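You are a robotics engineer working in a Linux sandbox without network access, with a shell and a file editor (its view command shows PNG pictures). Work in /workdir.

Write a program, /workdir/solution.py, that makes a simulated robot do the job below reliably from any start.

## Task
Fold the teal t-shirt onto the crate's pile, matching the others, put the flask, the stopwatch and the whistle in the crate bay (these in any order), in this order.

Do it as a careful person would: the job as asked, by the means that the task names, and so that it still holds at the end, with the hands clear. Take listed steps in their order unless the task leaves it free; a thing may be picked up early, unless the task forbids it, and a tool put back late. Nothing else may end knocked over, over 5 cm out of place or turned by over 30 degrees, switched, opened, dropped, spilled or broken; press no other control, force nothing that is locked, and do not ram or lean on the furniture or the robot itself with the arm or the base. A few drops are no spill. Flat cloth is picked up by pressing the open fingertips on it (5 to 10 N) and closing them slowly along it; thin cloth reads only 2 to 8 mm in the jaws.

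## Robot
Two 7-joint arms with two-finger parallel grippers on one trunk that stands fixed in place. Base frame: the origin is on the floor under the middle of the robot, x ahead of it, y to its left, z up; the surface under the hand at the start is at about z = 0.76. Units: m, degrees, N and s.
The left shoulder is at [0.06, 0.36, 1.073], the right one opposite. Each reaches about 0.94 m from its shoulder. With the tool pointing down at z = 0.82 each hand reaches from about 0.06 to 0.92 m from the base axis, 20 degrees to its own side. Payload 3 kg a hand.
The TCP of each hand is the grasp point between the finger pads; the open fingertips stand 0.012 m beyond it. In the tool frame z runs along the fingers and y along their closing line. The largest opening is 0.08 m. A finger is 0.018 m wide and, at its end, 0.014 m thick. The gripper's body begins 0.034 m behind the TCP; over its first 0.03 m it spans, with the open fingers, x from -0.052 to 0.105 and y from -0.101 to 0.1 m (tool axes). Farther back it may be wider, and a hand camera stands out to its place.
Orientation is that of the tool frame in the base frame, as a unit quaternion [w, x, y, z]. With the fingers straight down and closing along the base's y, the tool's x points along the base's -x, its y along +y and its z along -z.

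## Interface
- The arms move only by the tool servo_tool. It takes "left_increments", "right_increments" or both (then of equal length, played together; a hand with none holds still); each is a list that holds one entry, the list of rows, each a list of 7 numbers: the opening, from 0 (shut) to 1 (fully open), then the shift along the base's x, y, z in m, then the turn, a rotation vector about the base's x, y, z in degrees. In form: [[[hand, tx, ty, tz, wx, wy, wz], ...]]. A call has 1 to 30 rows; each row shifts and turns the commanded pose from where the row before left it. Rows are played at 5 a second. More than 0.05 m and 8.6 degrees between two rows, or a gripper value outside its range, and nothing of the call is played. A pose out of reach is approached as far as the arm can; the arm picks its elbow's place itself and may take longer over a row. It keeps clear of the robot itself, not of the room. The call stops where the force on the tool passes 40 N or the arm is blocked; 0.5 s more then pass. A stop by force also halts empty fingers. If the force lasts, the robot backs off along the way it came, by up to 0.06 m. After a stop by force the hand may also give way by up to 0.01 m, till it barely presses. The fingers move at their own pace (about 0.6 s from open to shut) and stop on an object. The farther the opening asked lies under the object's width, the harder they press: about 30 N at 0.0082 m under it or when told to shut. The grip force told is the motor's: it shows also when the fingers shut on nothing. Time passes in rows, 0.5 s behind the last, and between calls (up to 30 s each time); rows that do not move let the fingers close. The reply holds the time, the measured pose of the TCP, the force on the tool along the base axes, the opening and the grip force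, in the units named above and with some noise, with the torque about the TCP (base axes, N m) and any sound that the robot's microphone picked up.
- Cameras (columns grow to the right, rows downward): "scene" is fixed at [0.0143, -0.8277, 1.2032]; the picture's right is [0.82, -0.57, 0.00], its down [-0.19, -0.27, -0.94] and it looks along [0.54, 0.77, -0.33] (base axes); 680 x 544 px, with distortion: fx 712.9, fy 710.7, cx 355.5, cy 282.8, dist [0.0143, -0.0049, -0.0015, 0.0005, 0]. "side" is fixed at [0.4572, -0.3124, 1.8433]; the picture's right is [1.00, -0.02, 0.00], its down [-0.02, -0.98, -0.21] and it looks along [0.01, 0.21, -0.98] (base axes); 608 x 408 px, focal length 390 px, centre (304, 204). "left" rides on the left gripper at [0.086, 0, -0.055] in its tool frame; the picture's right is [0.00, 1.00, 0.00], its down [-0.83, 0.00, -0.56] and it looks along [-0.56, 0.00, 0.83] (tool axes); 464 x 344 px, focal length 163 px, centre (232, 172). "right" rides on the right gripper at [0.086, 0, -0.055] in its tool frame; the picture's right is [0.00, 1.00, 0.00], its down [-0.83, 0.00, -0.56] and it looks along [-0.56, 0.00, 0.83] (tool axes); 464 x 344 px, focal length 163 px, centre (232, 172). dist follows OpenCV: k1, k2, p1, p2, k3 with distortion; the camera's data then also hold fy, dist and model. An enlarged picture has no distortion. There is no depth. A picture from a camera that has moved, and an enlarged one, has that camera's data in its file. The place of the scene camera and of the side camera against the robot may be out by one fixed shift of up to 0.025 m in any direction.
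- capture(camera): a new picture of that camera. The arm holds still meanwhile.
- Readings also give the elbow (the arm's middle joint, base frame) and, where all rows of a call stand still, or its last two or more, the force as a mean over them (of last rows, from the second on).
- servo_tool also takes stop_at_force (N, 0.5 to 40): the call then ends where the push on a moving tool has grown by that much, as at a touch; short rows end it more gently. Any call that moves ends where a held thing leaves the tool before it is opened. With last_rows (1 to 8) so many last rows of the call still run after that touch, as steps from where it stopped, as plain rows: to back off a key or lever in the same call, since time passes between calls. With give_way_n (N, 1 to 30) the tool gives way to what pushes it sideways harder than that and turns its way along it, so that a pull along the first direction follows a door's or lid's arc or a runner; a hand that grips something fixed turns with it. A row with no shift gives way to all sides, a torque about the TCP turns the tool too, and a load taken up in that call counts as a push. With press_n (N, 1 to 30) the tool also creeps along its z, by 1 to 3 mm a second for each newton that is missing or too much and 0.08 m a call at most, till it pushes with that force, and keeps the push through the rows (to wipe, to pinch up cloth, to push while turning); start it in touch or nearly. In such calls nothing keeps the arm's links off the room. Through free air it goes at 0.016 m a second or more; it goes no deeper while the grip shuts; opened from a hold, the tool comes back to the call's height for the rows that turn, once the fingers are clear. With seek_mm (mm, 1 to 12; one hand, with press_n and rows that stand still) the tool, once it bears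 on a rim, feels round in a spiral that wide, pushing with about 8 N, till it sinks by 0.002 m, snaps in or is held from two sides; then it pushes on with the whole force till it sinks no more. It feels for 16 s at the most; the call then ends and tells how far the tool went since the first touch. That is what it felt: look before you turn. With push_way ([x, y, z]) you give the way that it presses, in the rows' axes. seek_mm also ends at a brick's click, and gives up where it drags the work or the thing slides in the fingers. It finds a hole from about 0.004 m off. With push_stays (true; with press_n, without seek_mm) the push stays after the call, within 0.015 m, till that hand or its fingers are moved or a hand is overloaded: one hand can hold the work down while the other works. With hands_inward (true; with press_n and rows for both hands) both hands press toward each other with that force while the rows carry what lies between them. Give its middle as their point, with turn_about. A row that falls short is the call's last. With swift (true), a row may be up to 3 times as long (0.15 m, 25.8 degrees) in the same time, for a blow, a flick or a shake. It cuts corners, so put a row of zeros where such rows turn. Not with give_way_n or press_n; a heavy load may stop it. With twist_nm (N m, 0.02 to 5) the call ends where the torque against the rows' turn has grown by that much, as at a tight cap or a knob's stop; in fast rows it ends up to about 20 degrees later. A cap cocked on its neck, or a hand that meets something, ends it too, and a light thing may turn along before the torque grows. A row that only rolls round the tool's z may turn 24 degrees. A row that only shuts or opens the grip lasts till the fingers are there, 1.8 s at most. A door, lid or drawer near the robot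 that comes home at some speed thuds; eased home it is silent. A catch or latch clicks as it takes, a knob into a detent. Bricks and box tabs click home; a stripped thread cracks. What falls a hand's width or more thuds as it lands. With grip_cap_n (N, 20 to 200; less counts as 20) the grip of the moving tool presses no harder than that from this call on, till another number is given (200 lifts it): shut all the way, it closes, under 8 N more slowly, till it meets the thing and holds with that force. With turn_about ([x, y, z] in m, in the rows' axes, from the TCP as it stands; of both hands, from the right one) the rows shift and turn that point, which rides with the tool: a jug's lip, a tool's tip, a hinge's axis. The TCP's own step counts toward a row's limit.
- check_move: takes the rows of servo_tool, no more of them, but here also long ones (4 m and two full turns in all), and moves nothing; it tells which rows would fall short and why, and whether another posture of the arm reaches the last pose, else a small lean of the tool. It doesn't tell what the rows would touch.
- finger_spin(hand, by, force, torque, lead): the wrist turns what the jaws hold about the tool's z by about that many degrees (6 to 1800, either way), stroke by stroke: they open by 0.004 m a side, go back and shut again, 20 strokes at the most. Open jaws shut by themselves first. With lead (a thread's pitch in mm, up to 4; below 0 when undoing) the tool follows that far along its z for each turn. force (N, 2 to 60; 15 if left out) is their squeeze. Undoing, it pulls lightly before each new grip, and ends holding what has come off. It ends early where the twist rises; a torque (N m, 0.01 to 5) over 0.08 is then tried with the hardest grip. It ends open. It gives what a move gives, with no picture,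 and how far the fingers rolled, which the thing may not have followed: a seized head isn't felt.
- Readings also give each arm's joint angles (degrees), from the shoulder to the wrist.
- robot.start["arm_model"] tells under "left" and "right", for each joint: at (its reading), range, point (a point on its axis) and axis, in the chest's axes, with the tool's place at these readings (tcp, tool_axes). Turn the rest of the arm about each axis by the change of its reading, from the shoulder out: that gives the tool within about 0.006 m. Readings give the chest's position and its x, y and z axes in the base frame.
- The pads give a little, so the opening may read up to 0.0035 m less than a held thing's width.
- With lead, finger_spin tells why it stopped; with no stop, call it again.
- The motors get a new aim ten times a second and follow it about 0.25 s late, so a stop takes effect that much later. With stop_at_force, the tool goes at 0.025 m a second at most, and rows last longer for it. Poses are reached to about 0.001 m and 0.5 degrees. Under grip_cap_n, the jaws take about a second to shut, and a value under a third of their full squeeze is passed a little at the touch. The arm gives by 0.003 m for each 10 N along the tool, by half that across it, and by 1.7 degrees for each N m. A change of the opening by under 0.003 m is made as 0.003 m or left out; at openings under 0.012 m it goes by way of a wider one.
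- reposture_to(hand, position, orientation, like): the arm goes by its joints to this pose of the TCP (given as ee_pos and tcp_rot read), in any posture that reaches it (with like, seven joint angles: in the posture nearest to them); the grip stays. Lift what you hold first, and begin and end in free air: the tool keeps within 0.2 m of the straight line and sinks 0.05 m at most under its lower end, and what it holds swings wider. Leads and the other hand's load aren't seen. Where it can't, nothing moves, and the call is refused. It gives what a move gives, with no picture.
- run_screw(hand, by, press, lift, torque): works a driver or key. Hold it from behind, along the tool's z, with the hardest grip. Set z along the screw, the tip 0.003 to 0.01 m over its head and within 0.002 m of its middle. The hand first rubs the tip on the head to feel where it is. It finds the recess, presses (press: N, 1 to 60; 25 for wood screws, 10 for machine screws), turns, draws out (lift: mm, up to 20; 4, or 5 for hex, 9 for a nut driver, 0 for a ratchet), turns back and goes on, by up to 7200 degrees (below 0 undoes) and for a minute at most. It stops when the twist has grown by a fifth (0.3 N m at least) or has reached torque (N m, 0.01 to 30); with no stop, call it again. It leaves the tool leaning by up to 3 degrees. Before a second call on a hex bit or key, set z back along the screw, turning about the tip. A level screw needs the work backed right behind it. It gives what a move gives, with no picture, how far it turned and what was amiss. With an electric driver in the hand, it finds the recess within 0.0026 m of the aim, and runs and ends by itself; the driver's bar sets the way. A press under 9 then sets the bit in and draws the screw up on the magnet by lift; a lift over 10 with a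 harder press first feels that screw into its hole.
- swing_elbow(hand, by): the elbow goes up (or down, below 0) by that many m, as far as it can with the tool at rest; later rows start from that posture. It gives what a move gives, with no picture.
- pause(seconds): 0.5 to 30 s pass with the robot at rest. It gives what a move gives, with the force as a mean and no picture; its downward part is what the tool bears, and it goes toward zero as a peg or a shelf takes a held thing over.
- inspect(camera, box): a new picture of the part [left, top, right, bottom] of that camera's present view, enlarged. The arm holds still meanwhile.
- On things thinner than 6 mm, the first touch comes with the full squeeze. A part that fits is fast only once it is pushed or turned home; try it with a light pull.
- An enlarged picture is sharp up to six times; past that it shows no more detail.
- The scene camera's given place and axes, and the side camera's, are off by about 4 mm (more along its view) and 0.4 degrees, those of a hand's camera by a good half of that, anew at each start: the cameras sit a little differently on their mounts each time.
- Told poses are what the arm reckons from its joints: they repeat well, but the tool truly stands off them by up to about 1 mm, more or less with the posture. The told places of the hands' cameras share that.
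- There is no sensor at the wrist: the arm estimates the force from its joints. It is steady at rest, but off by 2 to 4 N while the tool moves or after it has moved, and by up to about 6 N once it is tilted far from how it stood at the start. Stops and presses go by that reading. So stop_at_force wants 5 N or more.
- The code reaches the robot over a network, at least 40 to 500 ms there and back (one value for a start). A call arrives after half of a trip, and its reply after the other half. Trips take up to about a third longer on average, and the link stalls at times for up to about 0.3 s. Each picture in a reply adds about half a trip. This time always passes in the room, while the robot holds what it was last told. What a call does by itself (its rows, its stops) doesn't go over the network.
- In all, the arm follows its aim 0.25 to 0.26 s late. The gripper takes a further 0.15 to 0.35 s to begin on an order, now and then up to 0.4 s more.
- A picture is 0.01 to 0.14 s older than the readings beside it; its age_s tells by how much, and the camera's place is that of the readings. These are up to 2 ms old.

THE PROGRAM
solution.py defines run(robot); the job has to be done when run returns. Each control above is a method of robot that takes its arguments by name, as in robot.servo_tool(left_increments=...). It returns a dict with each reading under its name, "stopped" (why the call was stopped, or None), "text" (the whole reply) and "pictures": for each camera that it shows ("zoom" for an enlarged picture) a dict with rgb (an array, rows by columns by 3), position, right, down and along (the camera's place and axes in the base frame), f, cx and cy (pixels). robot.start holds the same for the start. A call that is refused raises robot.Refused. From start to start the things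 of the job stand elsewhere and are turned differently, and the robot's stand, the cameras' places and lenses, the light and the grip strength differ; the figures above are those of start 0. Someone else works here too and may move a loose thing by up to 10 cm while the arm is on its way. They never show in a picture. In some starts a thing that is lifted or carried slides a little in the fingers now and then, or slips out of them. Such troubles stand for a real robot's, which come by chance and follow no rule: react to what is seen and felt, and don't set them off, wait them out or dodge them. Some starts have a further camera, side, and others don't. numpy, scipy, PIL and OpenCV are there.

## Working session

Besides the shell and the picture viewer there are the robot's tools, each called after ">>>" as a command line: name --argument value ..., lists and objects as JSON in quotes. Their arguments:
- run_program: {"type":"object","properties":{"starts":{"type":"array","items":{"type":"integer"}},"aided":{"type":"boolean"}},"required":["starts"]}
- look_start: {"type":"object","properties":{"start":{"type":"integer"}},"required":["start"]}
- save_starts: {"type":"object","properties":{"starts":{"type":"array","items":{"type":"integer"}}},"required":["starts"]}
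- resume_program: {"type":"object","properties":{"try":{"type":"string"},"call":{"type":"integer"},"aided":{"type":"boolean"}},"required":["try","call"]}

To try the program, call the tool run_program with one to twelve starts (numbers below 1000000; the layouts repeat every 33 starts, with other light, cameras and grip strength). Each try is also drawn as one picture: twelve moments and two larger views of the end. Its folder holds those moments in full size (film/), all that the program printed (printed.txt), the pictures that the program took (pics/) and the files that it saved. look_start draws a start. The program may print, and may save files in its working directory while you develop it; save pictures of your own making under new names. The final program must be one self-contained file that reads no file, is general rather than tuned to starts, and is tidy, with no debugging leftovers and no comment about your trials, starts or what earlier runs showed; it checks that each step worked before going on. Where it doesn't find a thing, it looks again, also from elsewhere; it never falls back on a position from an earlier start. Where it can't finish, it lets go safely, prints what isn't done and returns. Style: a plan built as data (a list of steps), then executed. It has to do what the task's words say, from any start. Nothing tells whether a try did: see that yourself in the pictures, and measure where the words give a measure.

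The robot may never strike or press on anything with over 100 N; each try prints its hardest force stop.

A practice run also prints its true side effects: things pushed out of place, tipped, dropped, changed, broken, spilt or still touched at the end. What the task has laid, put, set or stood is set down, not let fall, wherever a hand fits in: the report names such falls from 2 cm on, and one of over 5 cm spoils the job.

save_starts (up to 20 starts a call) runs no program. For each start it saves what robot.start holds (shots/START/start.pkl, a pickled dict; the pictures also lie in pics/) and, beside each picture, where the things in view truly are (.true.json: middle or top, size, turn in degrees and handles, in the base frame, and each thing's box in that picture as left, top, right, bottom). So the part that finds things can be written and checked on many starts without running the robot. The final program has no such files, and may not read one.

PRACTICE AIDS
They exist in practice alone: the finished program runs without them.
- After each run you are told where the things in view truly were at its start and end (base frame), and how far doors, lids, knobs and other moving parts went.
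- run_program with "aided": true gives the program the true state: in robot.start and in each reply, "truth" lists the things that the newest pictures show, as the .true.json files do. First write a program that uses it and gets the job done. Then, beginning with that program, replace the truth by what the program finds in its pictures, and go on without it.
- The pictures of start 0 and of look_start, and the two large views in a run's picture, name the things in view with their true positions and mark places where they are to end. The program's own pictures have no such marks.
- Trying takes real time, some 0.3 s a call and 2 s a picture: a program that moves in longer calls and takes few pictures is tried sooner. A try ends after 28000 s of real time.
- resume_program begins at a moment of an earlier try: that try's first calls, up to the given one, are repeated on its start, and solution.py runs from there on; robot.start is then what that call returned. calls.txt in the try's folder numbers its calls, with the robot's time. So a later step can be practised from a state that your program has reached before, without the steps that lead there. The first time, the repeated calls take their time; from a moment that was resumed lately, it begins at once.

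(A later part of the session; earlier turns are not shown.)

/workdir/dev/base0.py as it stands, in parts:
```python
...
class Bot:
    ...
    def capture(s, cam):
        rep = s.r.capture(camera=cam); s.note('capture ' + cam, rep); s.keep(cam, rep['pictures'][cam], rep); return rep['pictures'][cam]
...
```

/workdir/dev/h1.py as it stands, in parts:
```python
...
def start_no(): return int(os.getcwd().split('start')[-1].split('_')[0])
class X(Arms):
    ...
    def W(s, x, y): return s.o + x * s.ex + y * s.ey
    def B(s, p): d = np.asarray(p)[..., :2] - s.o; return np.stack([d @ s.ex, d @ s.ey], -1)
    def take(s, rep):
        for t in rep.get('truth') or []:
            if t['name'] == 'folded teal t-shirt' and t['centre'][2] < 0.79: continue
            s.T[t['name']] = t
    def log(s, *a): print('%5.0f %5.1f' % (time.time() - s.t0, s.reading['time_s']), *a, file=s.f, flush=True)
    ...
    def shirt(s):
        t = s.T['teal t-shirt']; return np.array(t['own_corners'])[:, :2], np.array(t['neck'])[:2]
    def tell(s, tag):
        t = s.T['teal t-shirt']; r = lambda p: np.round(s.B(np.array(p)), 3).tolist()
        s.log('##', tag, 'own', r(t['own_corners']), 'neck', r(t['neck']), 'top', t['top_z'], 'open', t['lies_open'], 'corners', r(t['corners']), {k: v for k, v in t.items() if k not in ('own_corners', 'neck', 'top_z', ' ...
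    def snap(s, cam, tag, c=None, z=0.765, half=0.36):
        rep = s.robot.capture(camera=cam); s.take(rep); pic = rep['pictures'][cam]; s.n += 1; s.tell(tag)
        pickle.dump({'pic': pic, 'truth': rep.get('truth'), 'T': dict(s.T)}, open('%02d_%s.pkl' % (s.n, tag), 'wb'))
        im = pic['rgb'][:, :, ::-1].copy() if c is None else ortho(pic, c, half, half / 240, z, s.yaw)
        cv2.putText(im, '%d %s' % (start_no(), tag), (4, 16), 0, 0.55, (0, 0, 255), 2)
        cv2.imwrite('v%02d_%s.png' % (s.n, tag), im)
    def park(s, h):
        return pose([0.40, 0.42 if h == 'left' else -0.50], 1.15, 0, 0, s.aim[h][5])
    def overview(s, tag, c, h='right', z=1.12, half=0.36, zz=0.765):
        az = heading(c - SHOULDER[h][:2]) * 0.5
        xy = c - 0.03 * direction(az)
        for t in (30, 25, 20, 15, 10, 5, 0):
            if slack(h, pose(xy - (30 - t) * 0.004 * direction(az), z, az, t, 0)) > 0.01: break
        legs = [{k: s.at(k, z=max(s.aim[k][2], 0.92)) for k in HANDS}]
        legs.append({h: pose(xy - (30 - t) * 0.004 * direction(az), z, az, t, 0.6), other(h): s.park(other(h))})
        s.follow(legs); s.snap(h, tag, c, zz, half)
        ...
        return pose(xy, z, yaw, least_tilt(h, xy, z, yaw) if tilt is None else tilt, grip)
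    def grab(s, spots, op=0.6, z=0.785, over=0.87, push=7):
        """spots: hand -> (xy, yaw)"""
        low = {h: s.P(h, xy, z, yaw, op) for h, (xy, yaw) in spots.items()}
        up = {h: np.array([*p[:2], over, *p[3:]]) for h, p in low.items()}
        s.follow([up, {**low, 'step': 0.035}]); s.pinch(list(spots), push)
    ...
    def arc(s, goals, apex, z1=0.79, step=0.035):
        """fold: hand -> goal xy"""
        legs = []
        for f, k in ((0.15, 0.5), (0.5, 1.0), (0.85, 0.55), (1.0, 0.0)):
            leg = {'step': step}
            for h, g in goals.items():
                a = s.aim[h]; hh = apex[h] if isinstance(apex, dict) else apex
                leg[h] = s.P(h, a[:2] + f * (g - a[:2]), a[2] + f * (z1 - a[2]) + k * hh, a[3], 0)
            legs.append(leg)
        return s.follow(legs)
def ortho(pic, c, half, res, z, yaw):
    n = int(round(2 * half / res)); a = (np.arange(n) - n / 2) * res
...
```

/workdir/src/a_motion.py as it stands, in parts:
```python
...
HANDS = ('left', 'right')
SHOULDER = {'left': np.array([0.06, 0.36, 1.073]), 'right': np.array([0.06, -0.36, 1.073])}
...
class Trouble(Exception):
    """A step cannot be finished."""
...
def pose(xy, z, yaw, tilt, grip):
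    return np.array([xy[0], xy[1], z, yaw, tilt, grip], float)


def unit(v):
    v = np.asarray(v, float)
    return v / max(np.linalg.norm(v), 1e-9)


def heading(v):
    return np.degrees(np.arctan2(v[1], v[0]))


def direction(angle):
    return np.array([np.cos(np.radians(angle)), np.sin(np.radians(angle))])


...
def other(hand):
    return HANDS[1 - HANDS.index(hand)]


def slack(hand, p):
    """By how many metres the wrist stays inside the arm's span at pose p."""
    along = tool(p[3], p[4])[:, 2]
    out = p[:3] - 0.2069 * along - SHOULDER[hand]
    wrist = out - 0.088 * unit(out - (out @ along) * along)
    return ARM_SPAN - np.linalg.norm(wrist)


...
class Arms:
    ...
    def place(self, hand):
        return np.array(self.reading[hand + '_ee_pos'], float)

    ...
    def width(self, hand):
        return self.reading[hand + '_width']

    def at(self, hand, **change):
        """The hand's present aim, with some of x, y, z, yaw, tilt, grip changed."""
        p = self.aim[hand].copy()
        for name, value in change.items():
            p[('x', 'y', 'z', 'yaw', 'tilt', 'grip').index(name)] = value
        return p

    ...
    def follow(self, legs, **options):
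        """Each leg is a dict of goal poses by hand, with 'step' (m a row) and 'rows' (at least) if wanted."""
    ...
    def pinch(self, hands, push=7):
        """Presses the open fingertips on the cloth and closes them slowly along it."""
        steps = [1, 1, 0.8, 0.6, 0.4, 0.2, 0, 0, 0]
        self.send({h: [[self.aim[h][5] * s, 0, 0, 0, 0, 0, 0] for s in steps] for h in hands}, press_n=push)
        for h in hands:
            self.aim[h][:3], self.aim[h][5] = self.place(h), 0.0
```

View /workdir/tmp/a.png

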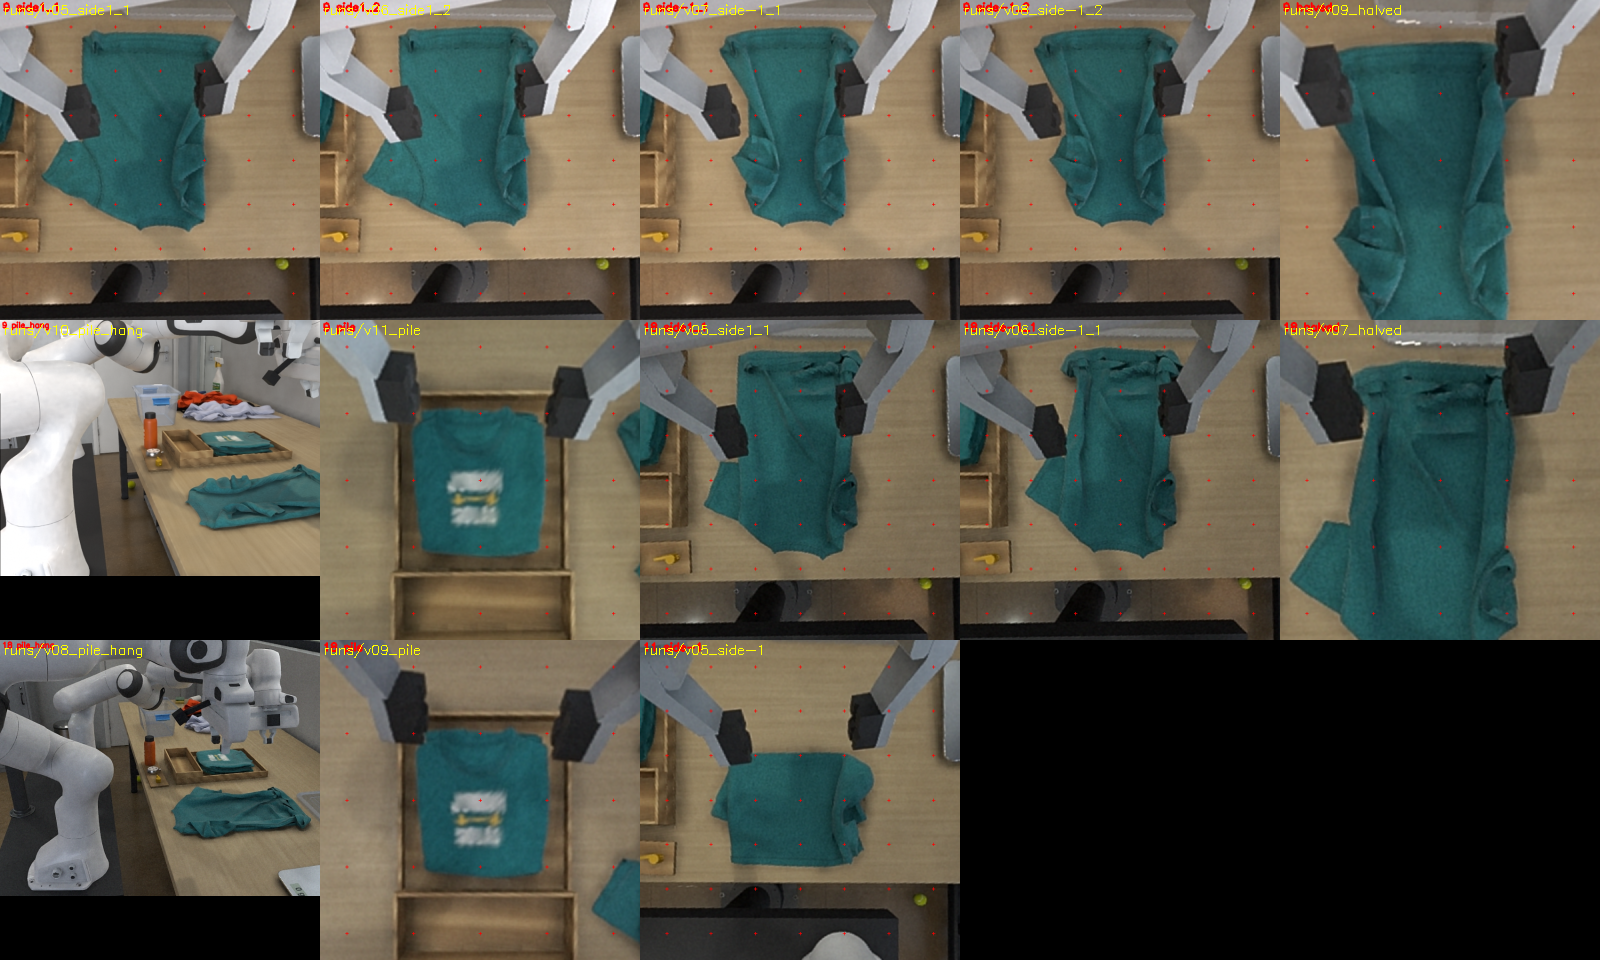

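```bash
cd /workdir; for s in 9 18 11; do echo == $s; grep -v '##' runs/005_start$s/log.txt | awk '{ if ($3==9) {print "   prev t", pt, " dur", $2-pt, $0; getline; print "        ->", $0}; pt=$2 }' | cut -c1-170; done; grep -n "press" runs/005_start9/calls.txt | head -3 | cut -c1-300; cat runs/005_start9/printed.txt | head
```

```text
== 9
   prev t 4.8  dur 3.6    56   8.4     9  r [ 0.432 -0.568  0.776] w0.0040 f[-0.7, 0.2, 7.1]
        ->    56   8.4 heap far right 0.0740791985186765
   prev t 12.9  dur 3.2   152  16.1     9  l [ 0.382 -0.388  0.776] w0.0048 f[0.3, 0.3, 7.7]
        ->   258  23.3     28  l [0.624 0.006 0.82 ] w0.0048 f[2.2, -1.0, -3.2] r [ 0.618 -0.446  0.825] w0.0040 f[-1.0, 0.5, -0.7]
   prev t 38.4  dur 4.8   348  43.2     9  l [ 0.411 -0.061  0.775] w0.0036 f[0.6, 1.1, 6.9] r [ 0.403 -0.342  0.776] w0.0036 f[1.1, 1.4, 7.1]
        ->   381  47.2     13  l [ 0.402 -0.07   1.338] w0.0036 f[0.8, -2.8, -1.7] r [ 0.397 -0.363  1.338] w0.0036 f[-0.7, 2.5, -0.2]
   prev t 63.2  dur 3.6   481  66.8     9  r [ 0.508 -0.373  0.777] w0.0044 f[1.0, 0.3, 5.3]
        ->   542  68.7     6  r [ 0.51  -0.254  0.788] w0.0042 f[-0.2, -1.8, 0.4]
   prev t 76.0  dur 3.3   621  79.3     9  r [ 0.555 -0.357  0.773] w0.0000 f[0.1, -1.0, 1.0]
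        ->   641  81.1     5  r [ 0.558 -0.272  0.79 ] w0.0000 f[-0.6, -0.1, 0.0]
   prev t 89.2  dur 3.6   781  92.8     9  r [ 0.709 -0.334  0.775] w0.0048 f[0.0, -0.3, 6.2]
        ->   846  94.8     4  r [ 0.732 -0.284  0.787] w0.0044 f[-0.3, -0.3, 0.0]
   prev t 96.9  dur 2.6   876  99.5     9  l [0.4  0.42 1.15] w0.0356 f[0.8, -1.4, 0.0] r [ 0.491 -0.215  1.12 ] w0.0484 f[0.6, -2.6, -0.2]
        ->   888 102.5     10  r [ 0.514 -0.042  0.785] w0.0484 f[-1.5, -0.5, -0.7]
   prev t 102.5  dur 8.4  1089 110.9     9  r [ 0.515 -0.043  0.775] w0.0024 f[-1.4, -2.3, 7.0]
        ->  1127 112.8     6  r [ 0.511 -0.164  0.786] w0.0024 f[0.3, -0.1, 0.2]
   prev t 117.1  dur 2.9  1167 120.0     9  r [0.508 0.013 0.779] w0.0000 f[-2.1, -1.0, 5.9]
        ->  1177 122.7     10  r [ 0.501 -0.22   0.788] w0.0000 f[-0.9, 0.0, 0.0]
   prev t 131.0  dur 3.7  1323 134.7     9  r [ 0.727 -0.081  0.776] w0.0000 f[-1.4, -2.4, 6.6]
        ->  1371 136.2     4  r [ 0.738 -0.144  0.787] w0.0000 f[-0.9, -0.3, 0.8]
   prev t 138.5  dur 2.6  1378 141.1     9  l [0.4  0.42 1.15] w0.0356 f[1.7, -0.1, -0.1] r [ 0.491 -0.214  1.12 ] w0.0480 f[0.9, -1.3, -0.2]
        ->  1383 145.4     10  r [ 0.341 -0.206  0.785] w0.0480 f[-1.6, -0.5, 0.4]
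   prev t 145.4  dur 3  1387 148.4     9  r [ 0.341 -0.206  0.777] w0.0000 f[-1.0, -0.7, 1.0]
        ->  1391 152.3     16  r [ 0.711 -0.213  0.8  ] w0.0000 f[-0.4, -0.1, 0.6]
   prev t 157.2  dur 3.4  1402 160.6     9  r [ 0.399 -0.501  1.15 ] w0.0490 f[-0.7, -0.5, -0.2]
        ->  1409 165.0     18  l [ 0.537 -0.21   0.794] w0.0488 f[2.3, 1.2, -0.3]
   prev t 165.0  dur 2.9  1450 167.9     9  l [ 0.537 -0.21   0.775] w0.0000 f[1.8, -0.8, 3.4]
        ->  1463 171.5     22  l [ 0.669 -0.211  1.04 ] w0.0000 f[-0.1, 0.6, 0.5]
   prev t 178.2  dur 2.7  1474 180.9     9  l [0.578 0.216 0.836] w0.0000 f[0.6, 0.6, 0.7]
        ->  1478 183.0     6  l [0.578 0.216 0.904] w0.0360 f[1.7, -0.1, -0.1]
== 18
   prev t 5.4  dur 4.1    64   9.5     9  r [ 0.42  -0.551  0.776] w0.0039 f[1.1, 1.1, 7.4]
        ->    86  11.1     3  r [ 0.418 -0.631  0.856] w0.0039 f[0.0, 2.8, -3.3]
   prev t 14.6  dur 4.1   184  18.7     9  l [ 0.388 -0.364  0.775] w0.0042 f[-0.6, -1.2, 6.8]
        ->   270  25.4     28  l [ 0.671 -0.01   0.815] w0.0042 f[0.3, -1.2, 0.7] r [ 0.665 -0.462  0.819] w0.0039 f[0.5, 0.8, -0.8]
   prev t 38.0  dur 8.7   356  46.7     9  l [ 0.402 -0.064  0.774] w0.0076 f[-2.2, -0.3, 8.0] r [ 0.39  -0.348  0.774] w0.0025 f[-0.2, 0.5, 6.2]
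        ->   388  50.5     13  l [ 0.4   -0.085  1.337] w0.0034 f[0.1, -1.9, 0.7] r [ 0.396 -0.377  1.337] w0.0025 f[-1.1, 0.1, -1.6]
   prev t 64.1  dur 3.2   457  67.3     9  r [ 0.458 -0.347  0.784] w0.0476 f[-0.7, 0.1, -1.7]
        ->   500  71.5     9  r [ 0.458 -0.347  0.776] w0.0034 f[-1.5, -0.7, 7.0]
   prev t 81.6  dur 8.4   815  90.0     9  r [ 0.716 -0.36   0.775] w0.0064 f[-1.9, 1.6, 6.9]
        ->   869  92.2     4  r [ 0.74  -0.3    0.786] w0.0036 f[-1.2, 1.1, 0.3]
   prev t 94.4  dur 2.8   931  97.2     9  l [0.4  0.42 1.15] w0.0356 f[-1.6, -2.1, -0.1] r [ 0.495 -0.21   1.121] w0.0465 f[0.2, -1.1, -3.3]
        ->   945 100.6     10  r [ 0.49  -0.027  0.785] w0.0465 f[1.6, -0.6, -1.7]
   prev t 100.6  dur 3   989 103.6     9  r [ 0.491 -0.026  0.778] w0.0000 f[0.2, 0.8, 5.3]
        ->  1006 105.8     6  r [ 0.475 -0.161  0.786] w0.0000 f[0.2, -0.1, -1.0]
   prev t 108.3  dur 2.6  1018 110.9     9  r [ 0.744 -0.089  0.786] w0.0479 f[0.1, -1.7, -1.7]
        ->  1154 119.3     9  r [ 0.746 -0.09   0.774] w0.0039 f[-0.8, -1.5, 6.8]
   prev t 123.2  dur 3.2  1268 126.4     9  l [0.4  0.42 1.15] w0.0356 f[-0.2, -3.3, -1.5] r [ 0.495 -0.21   1.12 ] w0.0490 f[0.2, -0.7, -2.0]
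        ->  1277 130.6     14  r [ 0.346 -0.184  0.786] w0.0490 f[-0.2, -0.3, -1.2]
   prev t 130.6  dur 3  1317 133.6     9  r [ 0.345 -0.184  0.772] w0.0000 f[1.5, -0.9, 0.3]
        ->  1322 137.7     16  r [ 0.714 -0.225  0.8  ] w0.0000 f[0.2, -1.1, -1.4]
   prev t 144.1  dur 3.1  1334 147.2     9  r [ 0.4  -0.5   1.15] w0.0490 f[1.8, -1.9, -2.0]
        ->  1339 151.7     18  l [ 0.539 -0.206  0.795] w0.0487 f[-1.7, -1.4, 0.1]
   prev t 151.7  dur 3.8  1375 155.5     9  l [ 0.539 -0.206  0.774] w0.0000 f[-3.0, 0.0, 5.2]
        ->  1390 158.8     21  l [ 0.67  -0.207  1.033] w0.0000 f[-0.9, 0.5, 0.0]
== 11
   prev t 6.3  dur 4    70  10.3     9  r [ 0.39  -0.536  0.775] w0.0038 f[-1.3, -0.7, 7.5]
        ->    90  11.6     3  r [ 0.389 -0.615  0.858] w0.0038 f[1.1, 0.9, -0.3]
   prev t 11.6  dur 3.4   153  15.0     9  l [ 0.302 -0.36   0.785] w0.0480 f[2.5, 1.6, 1.3]
        ->   222  18.9     9  l [ 0.303 -0.361  0.778] w0.0046 f[1.4, -0.1, 6.8]
   prev t 40.0  dur 13.7   446  53.7     9  l [ 0.348 -0.1    0.775] w0.0070 f[1.1, -0.8, 6.9] r [ 0.339 -0.388  0.775] w0.0042 f[-1.7, 1.4, 4.8]
        ->   486  57.8     13  l [ 0.356 -0.123  1.336] w0.0035 f[1.2, -1.0, -0.4] r [ 0.355 -0.416  1.339] w0.0040 f[0.2, 1.6, -2.0]
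   prev t 71.6  dur 2.8   815  74.4     9  r [ 0.318 -0.394  0.828] w0.0000 f[-1.3, -1.8, -0.2]
        ->   817  76.1     9  r [ 0.336 -0.355  0.835] w0.0000 f[0.1, -0.4, 0.2]
   prev t 82.5  dur 2.8   848  85.3     9  r [ 0.399 -0.403  0.785] w0.0490 f[0.4, -0.5, 0.6]
        ->   932  88.9     9  r [ 0.4   -0.403  0.778] w0.0070 f[0.1, -0.8, 5.1]
```

```bash
cd /workdir; python3 - <<'E'
s=open('src/a_motion.py').read()
s=s.replace("steps = [1, 1, 0.8, 0.6, 0.4, 0.2, 0, 0, 0]","steps = [1, 1, 1, 1, 1, 0.8, 0.6, 0.4, 0.2, 0, 0]")
open('src/a_motion.py','w').write(s)
s=open('dev/h1.py').read()
a=s.index("    def overview"); b=s.index("    def P(s")
s=s[:a]+'''    def overview(s, tag, c, h='right', z=1.2, half=0.36, zz=0.765):
        az = heading(c - SHOULDER[h][:2]) * 0.5
        for t in (16, 12, 8, 4, 0, -5, -10, -15, -20):
            p = pose(c + (0.067 - (16 - t) * 0.009) * direction(az), z, az, t, 1.0)
            if slack(h, p) > 0.01: break
        legs = [{k: s.at(k, z=max(s.aim[k][2], 0.92)) for k in HANDS}]
        legs.append({h: p, other(h): s.park(other(h))})
        s.follow(legs); s.snap(h, tag, c, zz, half)
    def go(s, legs, **o):
        st = s.follow(legs, **o)
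        if st: s.log('STOPPED', st, s.reading['text'][:300].replace('\\n', ' | '))
        return st
'''+s[b:]
a=s.index("    def grab"); b=s.index("    def arc")
s=s[:a]+'''    def grab(s, spots, op=0.5, z=0.78, over=0.85, push=8):
        """spots: hand -> (xy, yaw[, inward])"""
        todo = dict(spots)
        for k in range(3):
            low = {h: s.P(h, v[0] + (k * 0.008 * v[2] if len(v) > 2 else 0), z, v[1], op + 0.1 * k) for h, v in todo.items()}
            up = {h: np.array([*p[:2], over if k == 0 else z + 0.02, *p[3:]]) for h, p in low.items()}
            s.go([{**up, 'rows': 4}, {**low, 'step': 0.035}]); t = s.reading['time_s']; s.pinch(list(todo), push + k)
            s.log('PINCH try', k, 'dur %.1f' % (s.reading['time_s'] - t), {h: (s.width(h), round(s.place(h)[2], 4), s.aim[h][4]) for h in todo}, [l for l in s.reading['text'].split('\\n') if not l.startswith(('left_', 'right_', 'chest', 'time_s', 'truth'))][:2])
            todo = {h: v for h, v in todo.items() if s.width(h) < 0.0015}
            if not todo: return
        raise Trouble('no pinch')
    def let_go(s, hands, op=0.4, up=0.07, sweep=None):
        legs = [{**{h: s.at(h, grip=op) for h in hands}, 'rows': 2}, {**{h: s.at(h, grip=op) for h in hands}, 'rows': 2}]
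        d = np.zeros(6) if sweep is None else np.array([*sweep, 0, 0, 0, 0])
        if sweep is not None: legs.append({**{h: s.at(h, grip=op) + d for h in hands}, 'step': 0.02})
        s.go(legs + [{h: s.at(h, grip=op, z=s.aim[h][2] + up) + d for h in hands}])
'''+s[b:]
s=s.replace("        return s.follow(legs)\ndef ortho","        return s.go(legs)\ndef ortho")
open('dev/h1.py','w').write(s)
E
cat > dev/e2.py <<'E'
CY = -0.43
def pair(x, yaws, half):
    def two(bx, z, hf=half, **k):
        bx = max(bx, 0.31 - x.o[0])
        return {'left': x.P('left', x.W(bx, CY + hf), z, yaws[0], 0), 'right': x.P('right', x.W(bx, CY - hf), z, yaws[1], 0), **k}
    return two
def c1(x):
    oc, neck = x.shirt(); a = oc[2] + [0.01, -0.01]
    x.go([{'right': pose(a, 0.92, 90, 0, 0.6), 'left': pose(x.W(-0.1, -0.3), 1.02, -90, 0, 0.6)}])
    x.grab({'right': (a, 90)}, 0.6, 0.785)
    x.go([{'right': x.at('right', y=a[1] - 0.08, z=0.86)}])
    x.take(x.robot.capture(camera='left')); oc, neck = x.shirt()
    x.grab({'left': (oc[3] + [-0.015, 0.005], -90)}, 0.6, 0.785)
    two = pair(x, (-90, 90), 0.225)
    x.go([two(-0.05, 1.05, 0.17), two(-0.15, 1.13), two(-0.15, 1.06), two(-0.10, 0.97), two(0.03, 0.86), two(0.19, 0.82)])
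    x.let_go(HANDS, 0.7); x.take(x.robot.capture(camera='right')); x.take(x.robot.capture(camera='side')); x.tell('c1')
def hem_hang(x, inset):
    oc, neck = x.shirt()
    l, r = (oc[0], oc[1]) if x.B(oc[0])[1] > x.B(oc[1])[1] else (oc[1], oc[0])
    u = unit(l - r); v = np.array([u[1], -u[0]])
    x.grab({'left': (l - 0.018 * u + inset * v, -90, v), 'right': (r + 0.018 * u + inset * v, 90, v)})
    two = pair(x, (-90, 90), np.linalg.norm(l - r) / 2 - 0.018)
    x.go([two(-0.05, 1.0), two(-0.10, 1.29)])
    return two
def frame(x):
    oc, neck = x.shirt(); m = (oc[0] + oc[1]) / 2; v = unit(neck - m); u = np.array([v[1], -v[0]])
    return m, u, v
def reach_hand(x, *pts): return max(HANDS, key=lambda h: min(slack(h, pose(p, 0.78, 0, 0, 0)) for p in pts))
def away(x, h):
    if np.linalg.norm(x.aim[h][:2] - x.park(h)[:2]) > 0.05:
        x.go([{h: x.at(h, z=max(1.0, x.aim[h][2]))}, {h: x.park(h)}])
def one_fold(x, a, b, yaw, k=0.4, z1=0.786, op=0.5, h=None, sweep=0.03, z=0.78):
    h = h or reach_hand(x, a, b); away(x, other(h)); d = unit(b - a)
    x.grab({h: (a, yaw, d)}, op, z); x.arc({h: b}, k * np.linalg.norm(b - a), z1); x.let_go([h], sweep=sweep * d if sweep else None)
def side_folds(x, m, u, v, mode, sweep):
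    c = m + 0.24 * v
    for sgn in (1, -1):
        oc, neck = x.shirt()
        tip = max(oc[2:], key=lambda p: sgn * (p - m) @ u); hem = max(oc[:2], key=lambda p: sgn * (p - m) @ u)
        sl = tip - sgn * 0.02 * u - 0.03 * v; sl_to = m - sgn * 0.01 * u + ((sl - m) @ v) * v
        hc = hem - sgn * 0.008 * u + 0.02 * v; hc_to = m + sgn * 0.05 * u + 0.02 * v
        if mode == 'two':
            hs, hh = ('right', 'left') if sgn * u[1] > 0 else ('left', 'right')
            x.go([{hs: x.P(hs, sl, 0.95, 0, 0.5), hh: x.P(hh, hc + 0.02 * x.ex, 0.95, 180 if hh == 'right' else -180, 0.5)}])
            x.grab({hs: (sl, 0, -sgn * u), hh: (hc, 180 if hh == 'right' else -180, -sgn * u)})
            x.arc({hs: sl_to, hh: hc_to}, {hs: 0.1, hh: 0.055}, 0.786); x.let_go(HANDS, sweep=-sgn * u * 0.03)
        else:
            for what in mode:
                if what == 's': one_fold(x, sl, sl_to, 0, sweep=sweep, h='right')
                else:
                    x.take(x.robot.capture(camera='side')); hem = min(x.shirt()[0][:2], key=lambda p: np.linalg.norm(p - hem))
                    one_fold(x, hem - sgn * 0.008 * u + 0.02 * v, hc_to, 0, sweep=sweep, h='right')
                if sgn == 1 and what == mode[0]: x.overview('side1' + what, c)
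        x.overview('side%d' % sgn, c)
def transport(x, a, yaw, lean, op=0.6, inward=1):
    pile = np.array(x.T['folded teal t-shirt']['centre'][:2]); h = 'left'; away(x, 'right')
    x.grab({h: (a, yaw, inward * x.ex)}, op, z=0.785, push=10)
    P = lambda xy, z: x.P(h, xy, z, yaw, 0); e = inward * x.ex
    x.go([{h: P(a + 0.02 * e, 0.86), 'step': 0.03}, {h: P(a + 0.10 * e, 0.98), 'step': 0.03}, {h: P(a + 0.16 * e, 1.11)}, {h: P(pile + 0.11 * x.ex, 1.10), 'step': 0.035}])
    x.snap('scene', 'hang')
    x.go([{h: P(pile + 0.125 * x.ex, 1.05), 'step': 0.02}, {h: P(pile + 0.04 * x.ex, 0.965), 'step': 0.025}, {h: P(pile - 0.06 * x.ex, 0.875), 'step': 0.025}, {h: P(pile - 0.11 * x.ex, 0.84), 'step': 0.02}])
    x.let_go([h]); x.overview('pile', pile, 'left', half=0.24, zz=0.82)
def run(robot):
    x = X(robot); s = start_no()
    try:
        c1(x); two = hem_hang(x, {9: 0.004, 18: 0.012}.get(s, 0.008))
        if s == 11:
            x.go([two(-0.14, 1.24), two(-0.13, 1.21, step=0.03), two(0.115, 0.99, step=0.03), two(-0.125, 0.79, step=0.03)])
            x.let_go(HANDS, sweep=-0.03 * x.ex); x.overview('half', x.W(0.0, CY))
            oc, neck = x.shirt(); m = (oc[0] + oc[1]) / 2; u = unit(oc[0] - oc[1]); v = np.array([u[1], -u[0]]); v = v * np.sign(v @ x.ex)
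            for sgn in (1, -1):
                one_fold(x, m + sgn * 0.18 * u + 0.12 * v, m + sgn * 0.03 * u + 0.12 * v, 0, op=0.8, h='right', z1=0.792, z=0.785)
                x.overview('side%d' % sgn, x.W(0.0, CY))
            return transport(x, m + 0.225 * v, -90, 0, inward=-1)
        far = 0.12 if s == 23 else 0.31
        if s == 23: x.go([two(-0.23, 1.25), two(-0.2, 0.95), two(-0.1, 0.84), two(far, 0.785)])
        else: x.go([two(-0.16, 1.25), two(-0.15, 1.2), two(0.1, 0.97), two(far, 0.785)])
        x.let_go(HANDS, sweep=0.03 * x.ex if s != 18 else None); x.overview('c2', x.W(0.08, CY))
        m, u, v = frame(x); l = u * np.sign(u @ x.ey)
        if s == 23:
            v = -x.ex; l = u = x.ey
            for sgn in (1, -1):
                one_fold(x, m + sgn * 0.165 * u + 0.2 * v, m + sgn * 0.05 * u + 0.2 * v, 0, h='right')
                x.take(x.robot.capture(camera='side')); hem = max(x.shirt()[0][:2], key=lambda p: sgn * p @ u)
                one_fold(x, hem - sgn * 0.008 * u + 0.02 * v, m + sgn * 0.05 * u + 0.02 * v, 0, h='right'); x.overview('side%d' % sgn, x.W(0.0, CY))
            x.snap('scene', 'over')
        else: side_folds(x, m, u, v, {9: 'sh', 18: 'hs', 32: 'two', 29: 'sh'}[s], 0 if s == 18 else 0.03)
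        top = m + ((x.shirt()[1] - m) @ v - 0.002) * v
        if s in (29, 23):
            x.go([{'right': x.P('right', m - 0.15 * l, 0.98, 90, 0.6), 'left': x.P('left', m + 0.15 * l, 0.98, -90, 0.6)}])
            x.grab({'left': (m + 0.01 * v + 0.08 * l, -90, v), 'right': (m + 0.01 * v - 0.08 * l, 90, v)}, z=0.785)
            if s == 23:
                two = pair(x, (-90, 90), 0.08); x.go([two(0.14, 0.9), two(0.11, 1.0, step=0.03), two(-0.13, 0.80, step=0.03)]); fold = x.W(0.10, CY)
            else: x.arc({'left': top + 0.08 * l, 'right': top - 0.08 * l}, 0.19, 0.795); fold = (m + top) / 2 + 0.01 * v
            x.let_go(HANDS, sweep=0.03 * v); x.overview('halved', fold + 0.11 * v, half=0.24)
            return transport(x, fold, -90, 0, inward=-1)
        if s == 18: one_fold(x, top - 0.01 * v, m + 0.02 * v, 90, z1=0.795, h='right')
        else:
            x.go([{'right': x.P('right', top - 0.15 * l, 0.98, 90, 0.6), 'left': x.P('left', top + 0.15 * l, 0.98, -90, 0.6)}])
            x.grab({'left': (top - 0.012 * v + 0.08 * l, -90, -v), 'right': (top - 0.012 * v - 0.08 * l, 90, -v)}, z=0.785)
            x.arc({'left': m + 0.015 * v + 0.08 * l, 'right': m + 0.015 * v - 0.08 * l}, 0.19, 0.795); x.let_go(HANDS, sweep=-0.03 * v)
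        x.overview('halved', m + 0.12 * v, half=0.24)
        transport(x, (m + top) / 2 - {9: 0.008, 18: 0.02, 32: 0.02}[s] * v, 0 if s == 32 else -90, 0)
    except Exception:
        import traceback; x.log(traceback.format_exc()); print('error')
E
cat src/a_motion.py dev/h1.py dev/e2.py > solution.py; python3 -c "exec(open('solution.py').read())"
```

```text
(no output)
```

>>> run_program --starts '[29,32,9,18,11,23]' --aided true

```text
start 29: the program ran to its end; ended at 206 s after 59 calls; force stops 0; side effects: none; picture: runs/006_start29/film.png
truly, at the start (base frame, m): teal t-shirt middle [0.375, -0.438, 0.79], its own corners (two of the hem, then the upper outer ends) [[0.299, -0.411, 0.762], [0.361, -0.466, 0.765], [0.356, -0.522, 0.761], [0.328, -0.344, 0.761]], the middle of its top edge [0.472, -0.471, 0.769], 18% lying open; flask middle [0.32, 0.311, 0.836], turned -98.0 degrees; crate bay top [0.436, 0.26, 0.768], turned -90.0 degrees; stopwatch middle [0.321, 0.221, 0.778], turned -90.0 degrees; whistle middle [0.317, 0.131, 0.778], turned -78.0 degrees; folded teal t-shirt middle [0.632, 0.264, 0.799], turned -89.0 degrees; squad crate middle [0.58, 0.26, 0.787], turned -90.0 degrees; folded teal t-shirt middle [0.63, 0.261, 0.778], turned -91.0 degrees; table box right latch middle [0.48, 0.652, 0.879], turned to 148.0 degrees (shut 0.0, open 150.0); gear board middle [0.32, 0.218, 0.764], turned -90.0 degrees
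truly, at the end (base frame, m): teal t-shirt middle [0.651, 0.266, 0.832], its own corners (two of the hem, then the upper outer ends) [[0.699, 0.29, 0.811], [0.688, 0.198, 0.811], [0.698, 0.246, 0.83], [0.768, 0.285, 0.799]], the middle of its top edge [0.738, 0.24, 0.812], 23% lying open; flask middle [0.32, 0.311, 0.836], turned -98.0 degrees; crate bay top [0.436, 0.26, 0.768], turned -90.0 degrees; stopwatch middle [0.321, 0.221, 0.778], turned -90.0 degrees; whistle middle [0.317, 0.131, 0.778], turned -78.0 degrees; folded teal t-shirt middle [0.632, 0.264, 0.799], turned -89.0 degrees; folded teal t-shirt middle [0.63, 0.261, 0.778], turned -91.0 degrees; squad crate middle [0.58, 0.26, 0.787], turned -90.0 degrees; kitchen scale middle [0.63, -0.56, 0.769], turned -90.0 degrees
truly, parts that move: table box right latch turns from 0 (shut) to 150 (open) degrees: 148 at the start, 148 to 148 on the way, 148 at the end; kitchen scale tare button slides from 0 (shut) to 2 (open) mm: -0 at the start, -0 to -0 on the way, -0 at the end; dial turns from 0 (shut) to 355 (open) degrees: 0 at the start, 0 to 0 on the way, 0 at the end; table box carry handle turns from 0 (shut) to 92 (open) degrees: -0 at the start, -0 to -0 on the way, -0 at the end

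start 32: the program ran to its end; ended at 133 s after 42 calls; force stops 0; side effects: js tee is still touched; picture: runs/006_start32/film.png
truly, at the start (base frame, m): teal t-shirt middle [0.444, -0.26, 0.79], its own corners (two of the hem, then the upper outer ends) [[0.368, -0.235, 0.762], [0.431, -0.288, 0.765], [0.427, -0.345, 0.761], [0.395, -0.167, 0.761]], the middle of its top edge [0.542, -0.291, 0.769], 18% lying open; flask middle [0.373, 0.375, 0.836], turned -101.0 degrees; crate bay top [0.486, 0.31, 0.768], turned -90.0 degrees; stopwatch middle [0.37, 0.285, 0.778], turned -93.0 degrees; whistle middle [0.362, 0.196, 0.778], turned -81.0 degrees; gear board middle [0.368, 0.282, 0.764], turned -93.0 degrees; squad crate middle [0.63, 0.31, 0.787], turned -90.0 degrees; folded teal t-shirt middle [0.682, 0.314, 0.799], turned -89.0 degrees; folded teal t-shirt middle [0.68, 0.311, 0.778], turned -91.0 degrees
truly, at the end (base frame, m): teal t-shirt middle [0.572, -0.173, 0.766], its own corners (two of the hem, then the upper outer ends) [[0.823, -0.127, 0.782], [0.816, -0.269, 0.772], [0.469, -0.365, 0.761], [0.43, -0.162, 0.771]], the middle of its top edge [0.362, -0.14, 0.762], 64% lying open; flask middle [0.373, 0.375, 0.836], turned -101.0 degrees; crate bay top [0.486, 0.31, 0.768], turned -90.0 degrees; stopwatch middle [0.37, 0.285, 0.778], turned -93.0 degrees; whistle middle [0.362, 0.196, 0.778], turned -81.0 degrees; kitchen scale middle [0.68, -0.51, 0.769], turned -90.0 degrees; table box carry handle middle [0.938, -0.189, 0.777], turned to -0.0 degrees (shut 0.0, open 92.0); box lid middle [0.951, -0.19, 0.766], turned -92.0 degrees; kitchen timer middle [0.9, -0.435, 0.777], turned -90.0 degrees; dial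 middle [0.9, -0.435, 0.808], turned to 0.0 degrees (shut 0.0, open 355.0); tumbler middle [0.865, -0.545, 0.806], turned 180.0 degrees
truly, parts that move: kitchen scale tare button slides from 0 (shut) to 2 (open) mm: -0 at the start, -0 to -0 on the way, -0 at the end; dial turns from 0 (shut) to 355 (open) degrees: 0 at the start, 0 to 0 on the way, 0 at the end; table box carry handle turns from 0 (shut) to 92 (open) degrees: -0 at the start, -0 to -0 on the way, -0 at the end
error

start 9: the program ran to its end; ended at 170 s after 60 calls; force stops 0; side effects: none; picture: runs/006_start9/film.png
truly, at the start (base frame, m): teal t-shirt middle [0.432, -0.471, 0.79], its own corners (two of the hem, then the upper outer ends) [[0.354, -0.451, 0.762], [0.421, -0.5, 0.765], [0.421, -0.557, 0.761], [0.377, -0.382, 0.761]], the middle of its top edge [0.532, -0.496, 0.769], 18% lying open; flask middle [0.374, 0.285, 0.836], turned -101.0 degrees; crate bay top [0.487, 0.212, 0.768], turned -91.0 degrees; stopwatch middle [0.371, 0.195, 0.778], turned -93.0 degrees; whistle middle [0.362, 0.106, 0.778], turned -81.0 degrees; folded teal t-shirt middle [0.683, 0.214, 0.799], turned -90.0 degrees; folded teal t-shirt middle [0.68, 0.211, 0.778], turned -91.0 degrees; squad crate middle [0.631, 0.21, 0.787], turned -91.0 degrees; gear board middle [0.369, 0.192, 0.764], turned -93.0 degrees; table box right latch middle [0.486, 0.596, 0.879], turned to 148.0 degrees (shut 0.0, open 150.0)
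truly, at the end (base frame, m): teal t-shirt middle [0.663, 0.218, 0.831], its own corners (two of the hem, then the upper outer ends) [[0.798, 0.204, 0.838], [0.783, 0.152, 0.843], [0.687, 0.216, 0.839], [0.662, 0.234, 0.844]], the middle of its top edge [0.768, 0.216, 0.868], 22% lying open; flask middle [0.374, 0.285, 0.836], turned -101.0 degrees; crate bay top [0.487, 0.212, 0.768], turned -91.0 degrees; stopwatch middle [0.371, 0.195, 0.778], turned -93.0 degrees; whistle middle [0.362, 0.106, 0.778], turned -81.0 degrees; folded teal t-shirt middle [0.683, 0.214, 0.799], turned -90.0 degrees; folded teal t-shirt middle [0.68, 0.211, 0.778], turned -91.0 degrees; squad crate middle [0.631, 0.21, 0.787], turned -91.0 degrees; kitchen scale tare button middle [0.594, -0.665, 0.779], slid to -0.0 (shut 0.0, open 0.002)
truly, parts that move: table box right latch turns from 0 (shut) to 150 (open) degrees: 148 at the start, 148 to 148 on the way, 148 at the end; kitchen scale tare button slides from 0 (shut) to 2 (open) mm: -0 at the start, -0 to -0 on the way, -0 at the end; dial turns from 0 (shut) to 355 (open) degrees: 0 at the start, 0 to 0 on the way, 0 at the end; table box carry handle turns from 0 (shut) to 92 (open) degrees: -0 at the start, -0 to -0 on the way, -0 at the end

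start 18: the program ran to its end; ended at 124 s after 32 calls; force stops 2, the hardest at 40 N; side effects: js crate is still touched; js tee is still touched; picture: runs/006_start18/film.png
truly, at the start (base frame, m): teal t-shirt middle [0.431, -0.458, 0.79], its own corners (two of the hem, then the upper outer ends) [[0.357, -0.427, 0.762], [0.416, -0.485, 0.765], [0.408, -0.541, 0.761], [0.388, -0.362, 0.761]], the middle of its top edge [0.526, -0.495, 0.769], 18% lying open; flask middle [0.354, 0.274, 0.836], turned -97.0 degrees; crate bay top [0.486, 0.197, 0.768], turned -91.0 degrees; stopwatch middle [0.357, 0.184, 0.778], turned -89.0 degrees; whistle middle [0.356, 0.095, 0.778], turned -77.0 degrees; folded teal t-shirt middle [0.682, 0.199, 0.799], turned -90.0 degrees; squad crate middle [0.63, 0.195, 0.787], turned -91.0 degrees; folded teal t-shirt middle [0.68, 0.196, 0.778], turned -92.0 degrees; gear board middle [0.356, 0.181, 0.764], turned -89.0 degrees
truly, at the end (base frame, m): teal t-shirt middle [0.575, -0.238, 0.765], its own corners (two of the hem, then the upper outer ends) [[0.797, -0.204, 0.779], [0.821, -0.387, 0.77], [0.459, -0.486, 0.767], [0.483, 0.023, 0.762]], the middle of its top edge [0.354, -0.231, 0.762], 87% lying open; flask middle [0.354, 0.274, 0.836], turned -97.0 degrees; crate bay top [0.487, 0.198, 0.768], turned -91.0 degrees; stopwatch middle [0.357, 0.184, 0.778], turned -89.0 degrees; whistle middle [0.356, 0.095, 0.778], turned -77.0 degrees; gear board middle [0.356, 0.181, 0.764], turned -89.0 degrees; squad crate middle [0.631, 0.196, 0.787], turned -91.0 degrees; folded teal t-shirt middle [0.68, 0.196, 0.778], turned -92.0 degrees; folded teal t-shirt middle [0.683, 0.199, 0.799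], turned -90.0 degrees; table box right latch middle [0.479, 0.611, 0.879], turned to 148.0 degrees (shut 0.0, open 150.0)
truly, parts that move: kitchen scale tare button slides from 0 (shut) to 2 (open) mm: -0 at the start, -0 to -0 on the way, -0 at the end; dial turns from 0 (shut) to 355 (open) degrees: 0 at the start, 0 to 0 on the way, 0 at the end; table box carry handle turns from 0 (shut) to 92 (open) degrees: -0 at the start, -0 to -0 on the way, -0 at the end; table box right latch turns from 0 (shut) to 150 (open) degrees: 148 at the start, 148 to 148 on the way, 148 at the end
error

start 11: the program ran to its end; ended at 145 s after 43 calls; force stops 0; side effects: none; picture: runs/006_start11/film.png
truly, at the start (base frame, m): teal t-shirt middle [0.376, -0.439, 0.79], its own corners (two of the hem, then the upper outer ends) [[0.295, -0.434, 0.762], [0.37, -0.469, 0.765], [0.38, -0.525, 0.761], [0.304, -0.362, 0.761]], the middle of its top edge [0.478, -0.444, 0.769], 18% lying open; flask middle [0.314, 0.241, 0.836], turned -100.0 degrees; crate bay top [0.436, 0.16, 0.768], turned -90.0 degrees; stopwatch middle [0.311, 0.151, 0.778], turned -92.0 degrees; whistle middle [0.304, 0.062, 0.778], turned -80.0 degrees; folded teal t-shirt middle [0.632, 0.164, 0.799], turned -89.0 degrees; folded teal t-shirt middle [0.63, 0.161, 0.778], turned -91.0 degrees; squad crate middle [0.58, 0.16, 0.787], turned -90.0 degrees; gear board middle [0.31, 0.148, 0.764], turned -92.0 degrees; table box right latch middle [0.403, 0.558, 0.879], turned to 148.0 degrees (shut 0.0, open 150.0)
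truly, at the end (base frame, m): teal t-shirt middle [0.646, 0.175, 0.832], its own corners (two of the hem, then the upper outer ends) [[0.704, 0.292, 0.829], [0.724, 0.17, 0.82], [0.729, 0.081, 0.81], [0.756, 0.199, 0.83]], the middle of its top edge [0.686, 0.15, 0.811], 26% lying open; flask middle [0.314, 0.241, 0.836], turned -100.0 degrees; crate bay top [0.436, 0.16, 0.768], turned -90.0 degrees; stopwatch middle [0.311, 0.151, 0.778], turned -92.0 degrees; whistle middle [0.304, 0.062, 0.778], turned -80.0 degrees; folded teal t-shirt middle [0.632, 0.164, 0.799], turned -89.0 degrees; folded teal t-shirt middle [0.63, 0.161, 0.778], turned -91.0 degrees; squad crate middle [0.58, 0.16, 0.787], turned -90.0 degrees
truly, parts that move: table box right latch turns from 0 (shut) to 150 (open) degrees: 148 at the start, 148 to 148 on the way, 148 at the end; kitchen scale tare button slides from 0 (shut) to 2 (open) mm: -0 at the start, -0 to -0 on the way, -0 at the end; dial turns from 0 (shut) to 355 (open) degrees: 0 at the start, 0 to 0 on the way, 0 at the end; table box carry handle turns from 0 (shut) to 92 (open) degrees: -0 at the start, -0 to -0 on the way, -0 at the end

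start 23: the program ran to its end; ended at 159 s after 58 calls; force stops 0; side effects: none; picture: runs/006_start23/film.png
truly, at the start (base frame, m): teal t-shirt middle [0.574, -0.38, 0.79], its own corners (two of the hem, then the upper outer ends) [[0.498, -0.354, 0.762], [0.561, -0.408, 0.765], [0.555, -0.465, 0.761], [0.526, -0.287, 0.761]], the middle of its top edge [0.671, -0.413, 0.769], 18% lying open; flask middle [0.454, 0.291, 0.836], turned -97.0 degrees; crate bay top [0.586, 0.21, 0.768], turned -90.0 degrees; stopwatch middle [0.458, 0.201, 0.778], turned -89.0 degrees; whistle middle [0.456, 0.111, 0.778], turned -77.0 degrees; gear board middle [0.457, 0.198, 0.764], turned -89.0 degrees; squad crate middle [0.73, 0.21, 0.787], turned -90.0 degrees; table box right latch middle [0.56, 0.604, 0.879], turned to 148.0 degrees (shut 0.0, open 150.0); folded teal t-shirt middle [0.782, 0.214, 0.799], turned -89.0 degrees; folded teal t-shirt middle [0.78, 0.211, 0.778], turned -91.0 degrees
truly, at the end (base frame, m): teal t-shirt middle [0.494, -0.222, 0.767], its own corners (two of the hem, then the upper outer ends) [[0.443, -0.171, 0.785], [0.417, -0.263, 0.773], [0.447, -0.402, 0.778], [0.438, -0.075, 0.776]], the middle of its top edge [0.382, -0.222, 0.7], 40% lying open; flask middle [0.454, 0.291, 0.836], turned -97.0 degrees; crate bay top [0.586, 0.21, 0.768], turned -90.0 degrees; stopwatch middle [0.458, 0.201, 0.778], turned -89.0 degrees; whistle middle [0.456, 0.111, 0.778], turned -77.0 degrees; folded teal t-shirt middle [0.782, 0.214, 0.799], turned -89.0 degrees; folded teal t-shirt middle [0.78, 0.211, 0.778], turned -91.0 degrees; squad crate middle [0.73, 0.21, 0.787], turned -90.0 degrees
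truly, parts that move: table box right latch turns from 0 (shut) to 150 (open) degrees: 148 at the start, 148 to 148 on the way, 148 at the end; kitchen scale tare button slides from 0 (shut) to 2 (open) mm: -0 at the start, -0 to -0 on the way, -0 at the end; dial turns from 0 (shut) to 355 (open) degrees: 0 at the start, 0 to 0 on the way, 0 at the end; table box carry handle turns from 0 (shut) to 92 (open) degrees: -0 at the start, -0 to -0 on the way, -0 at the end
```

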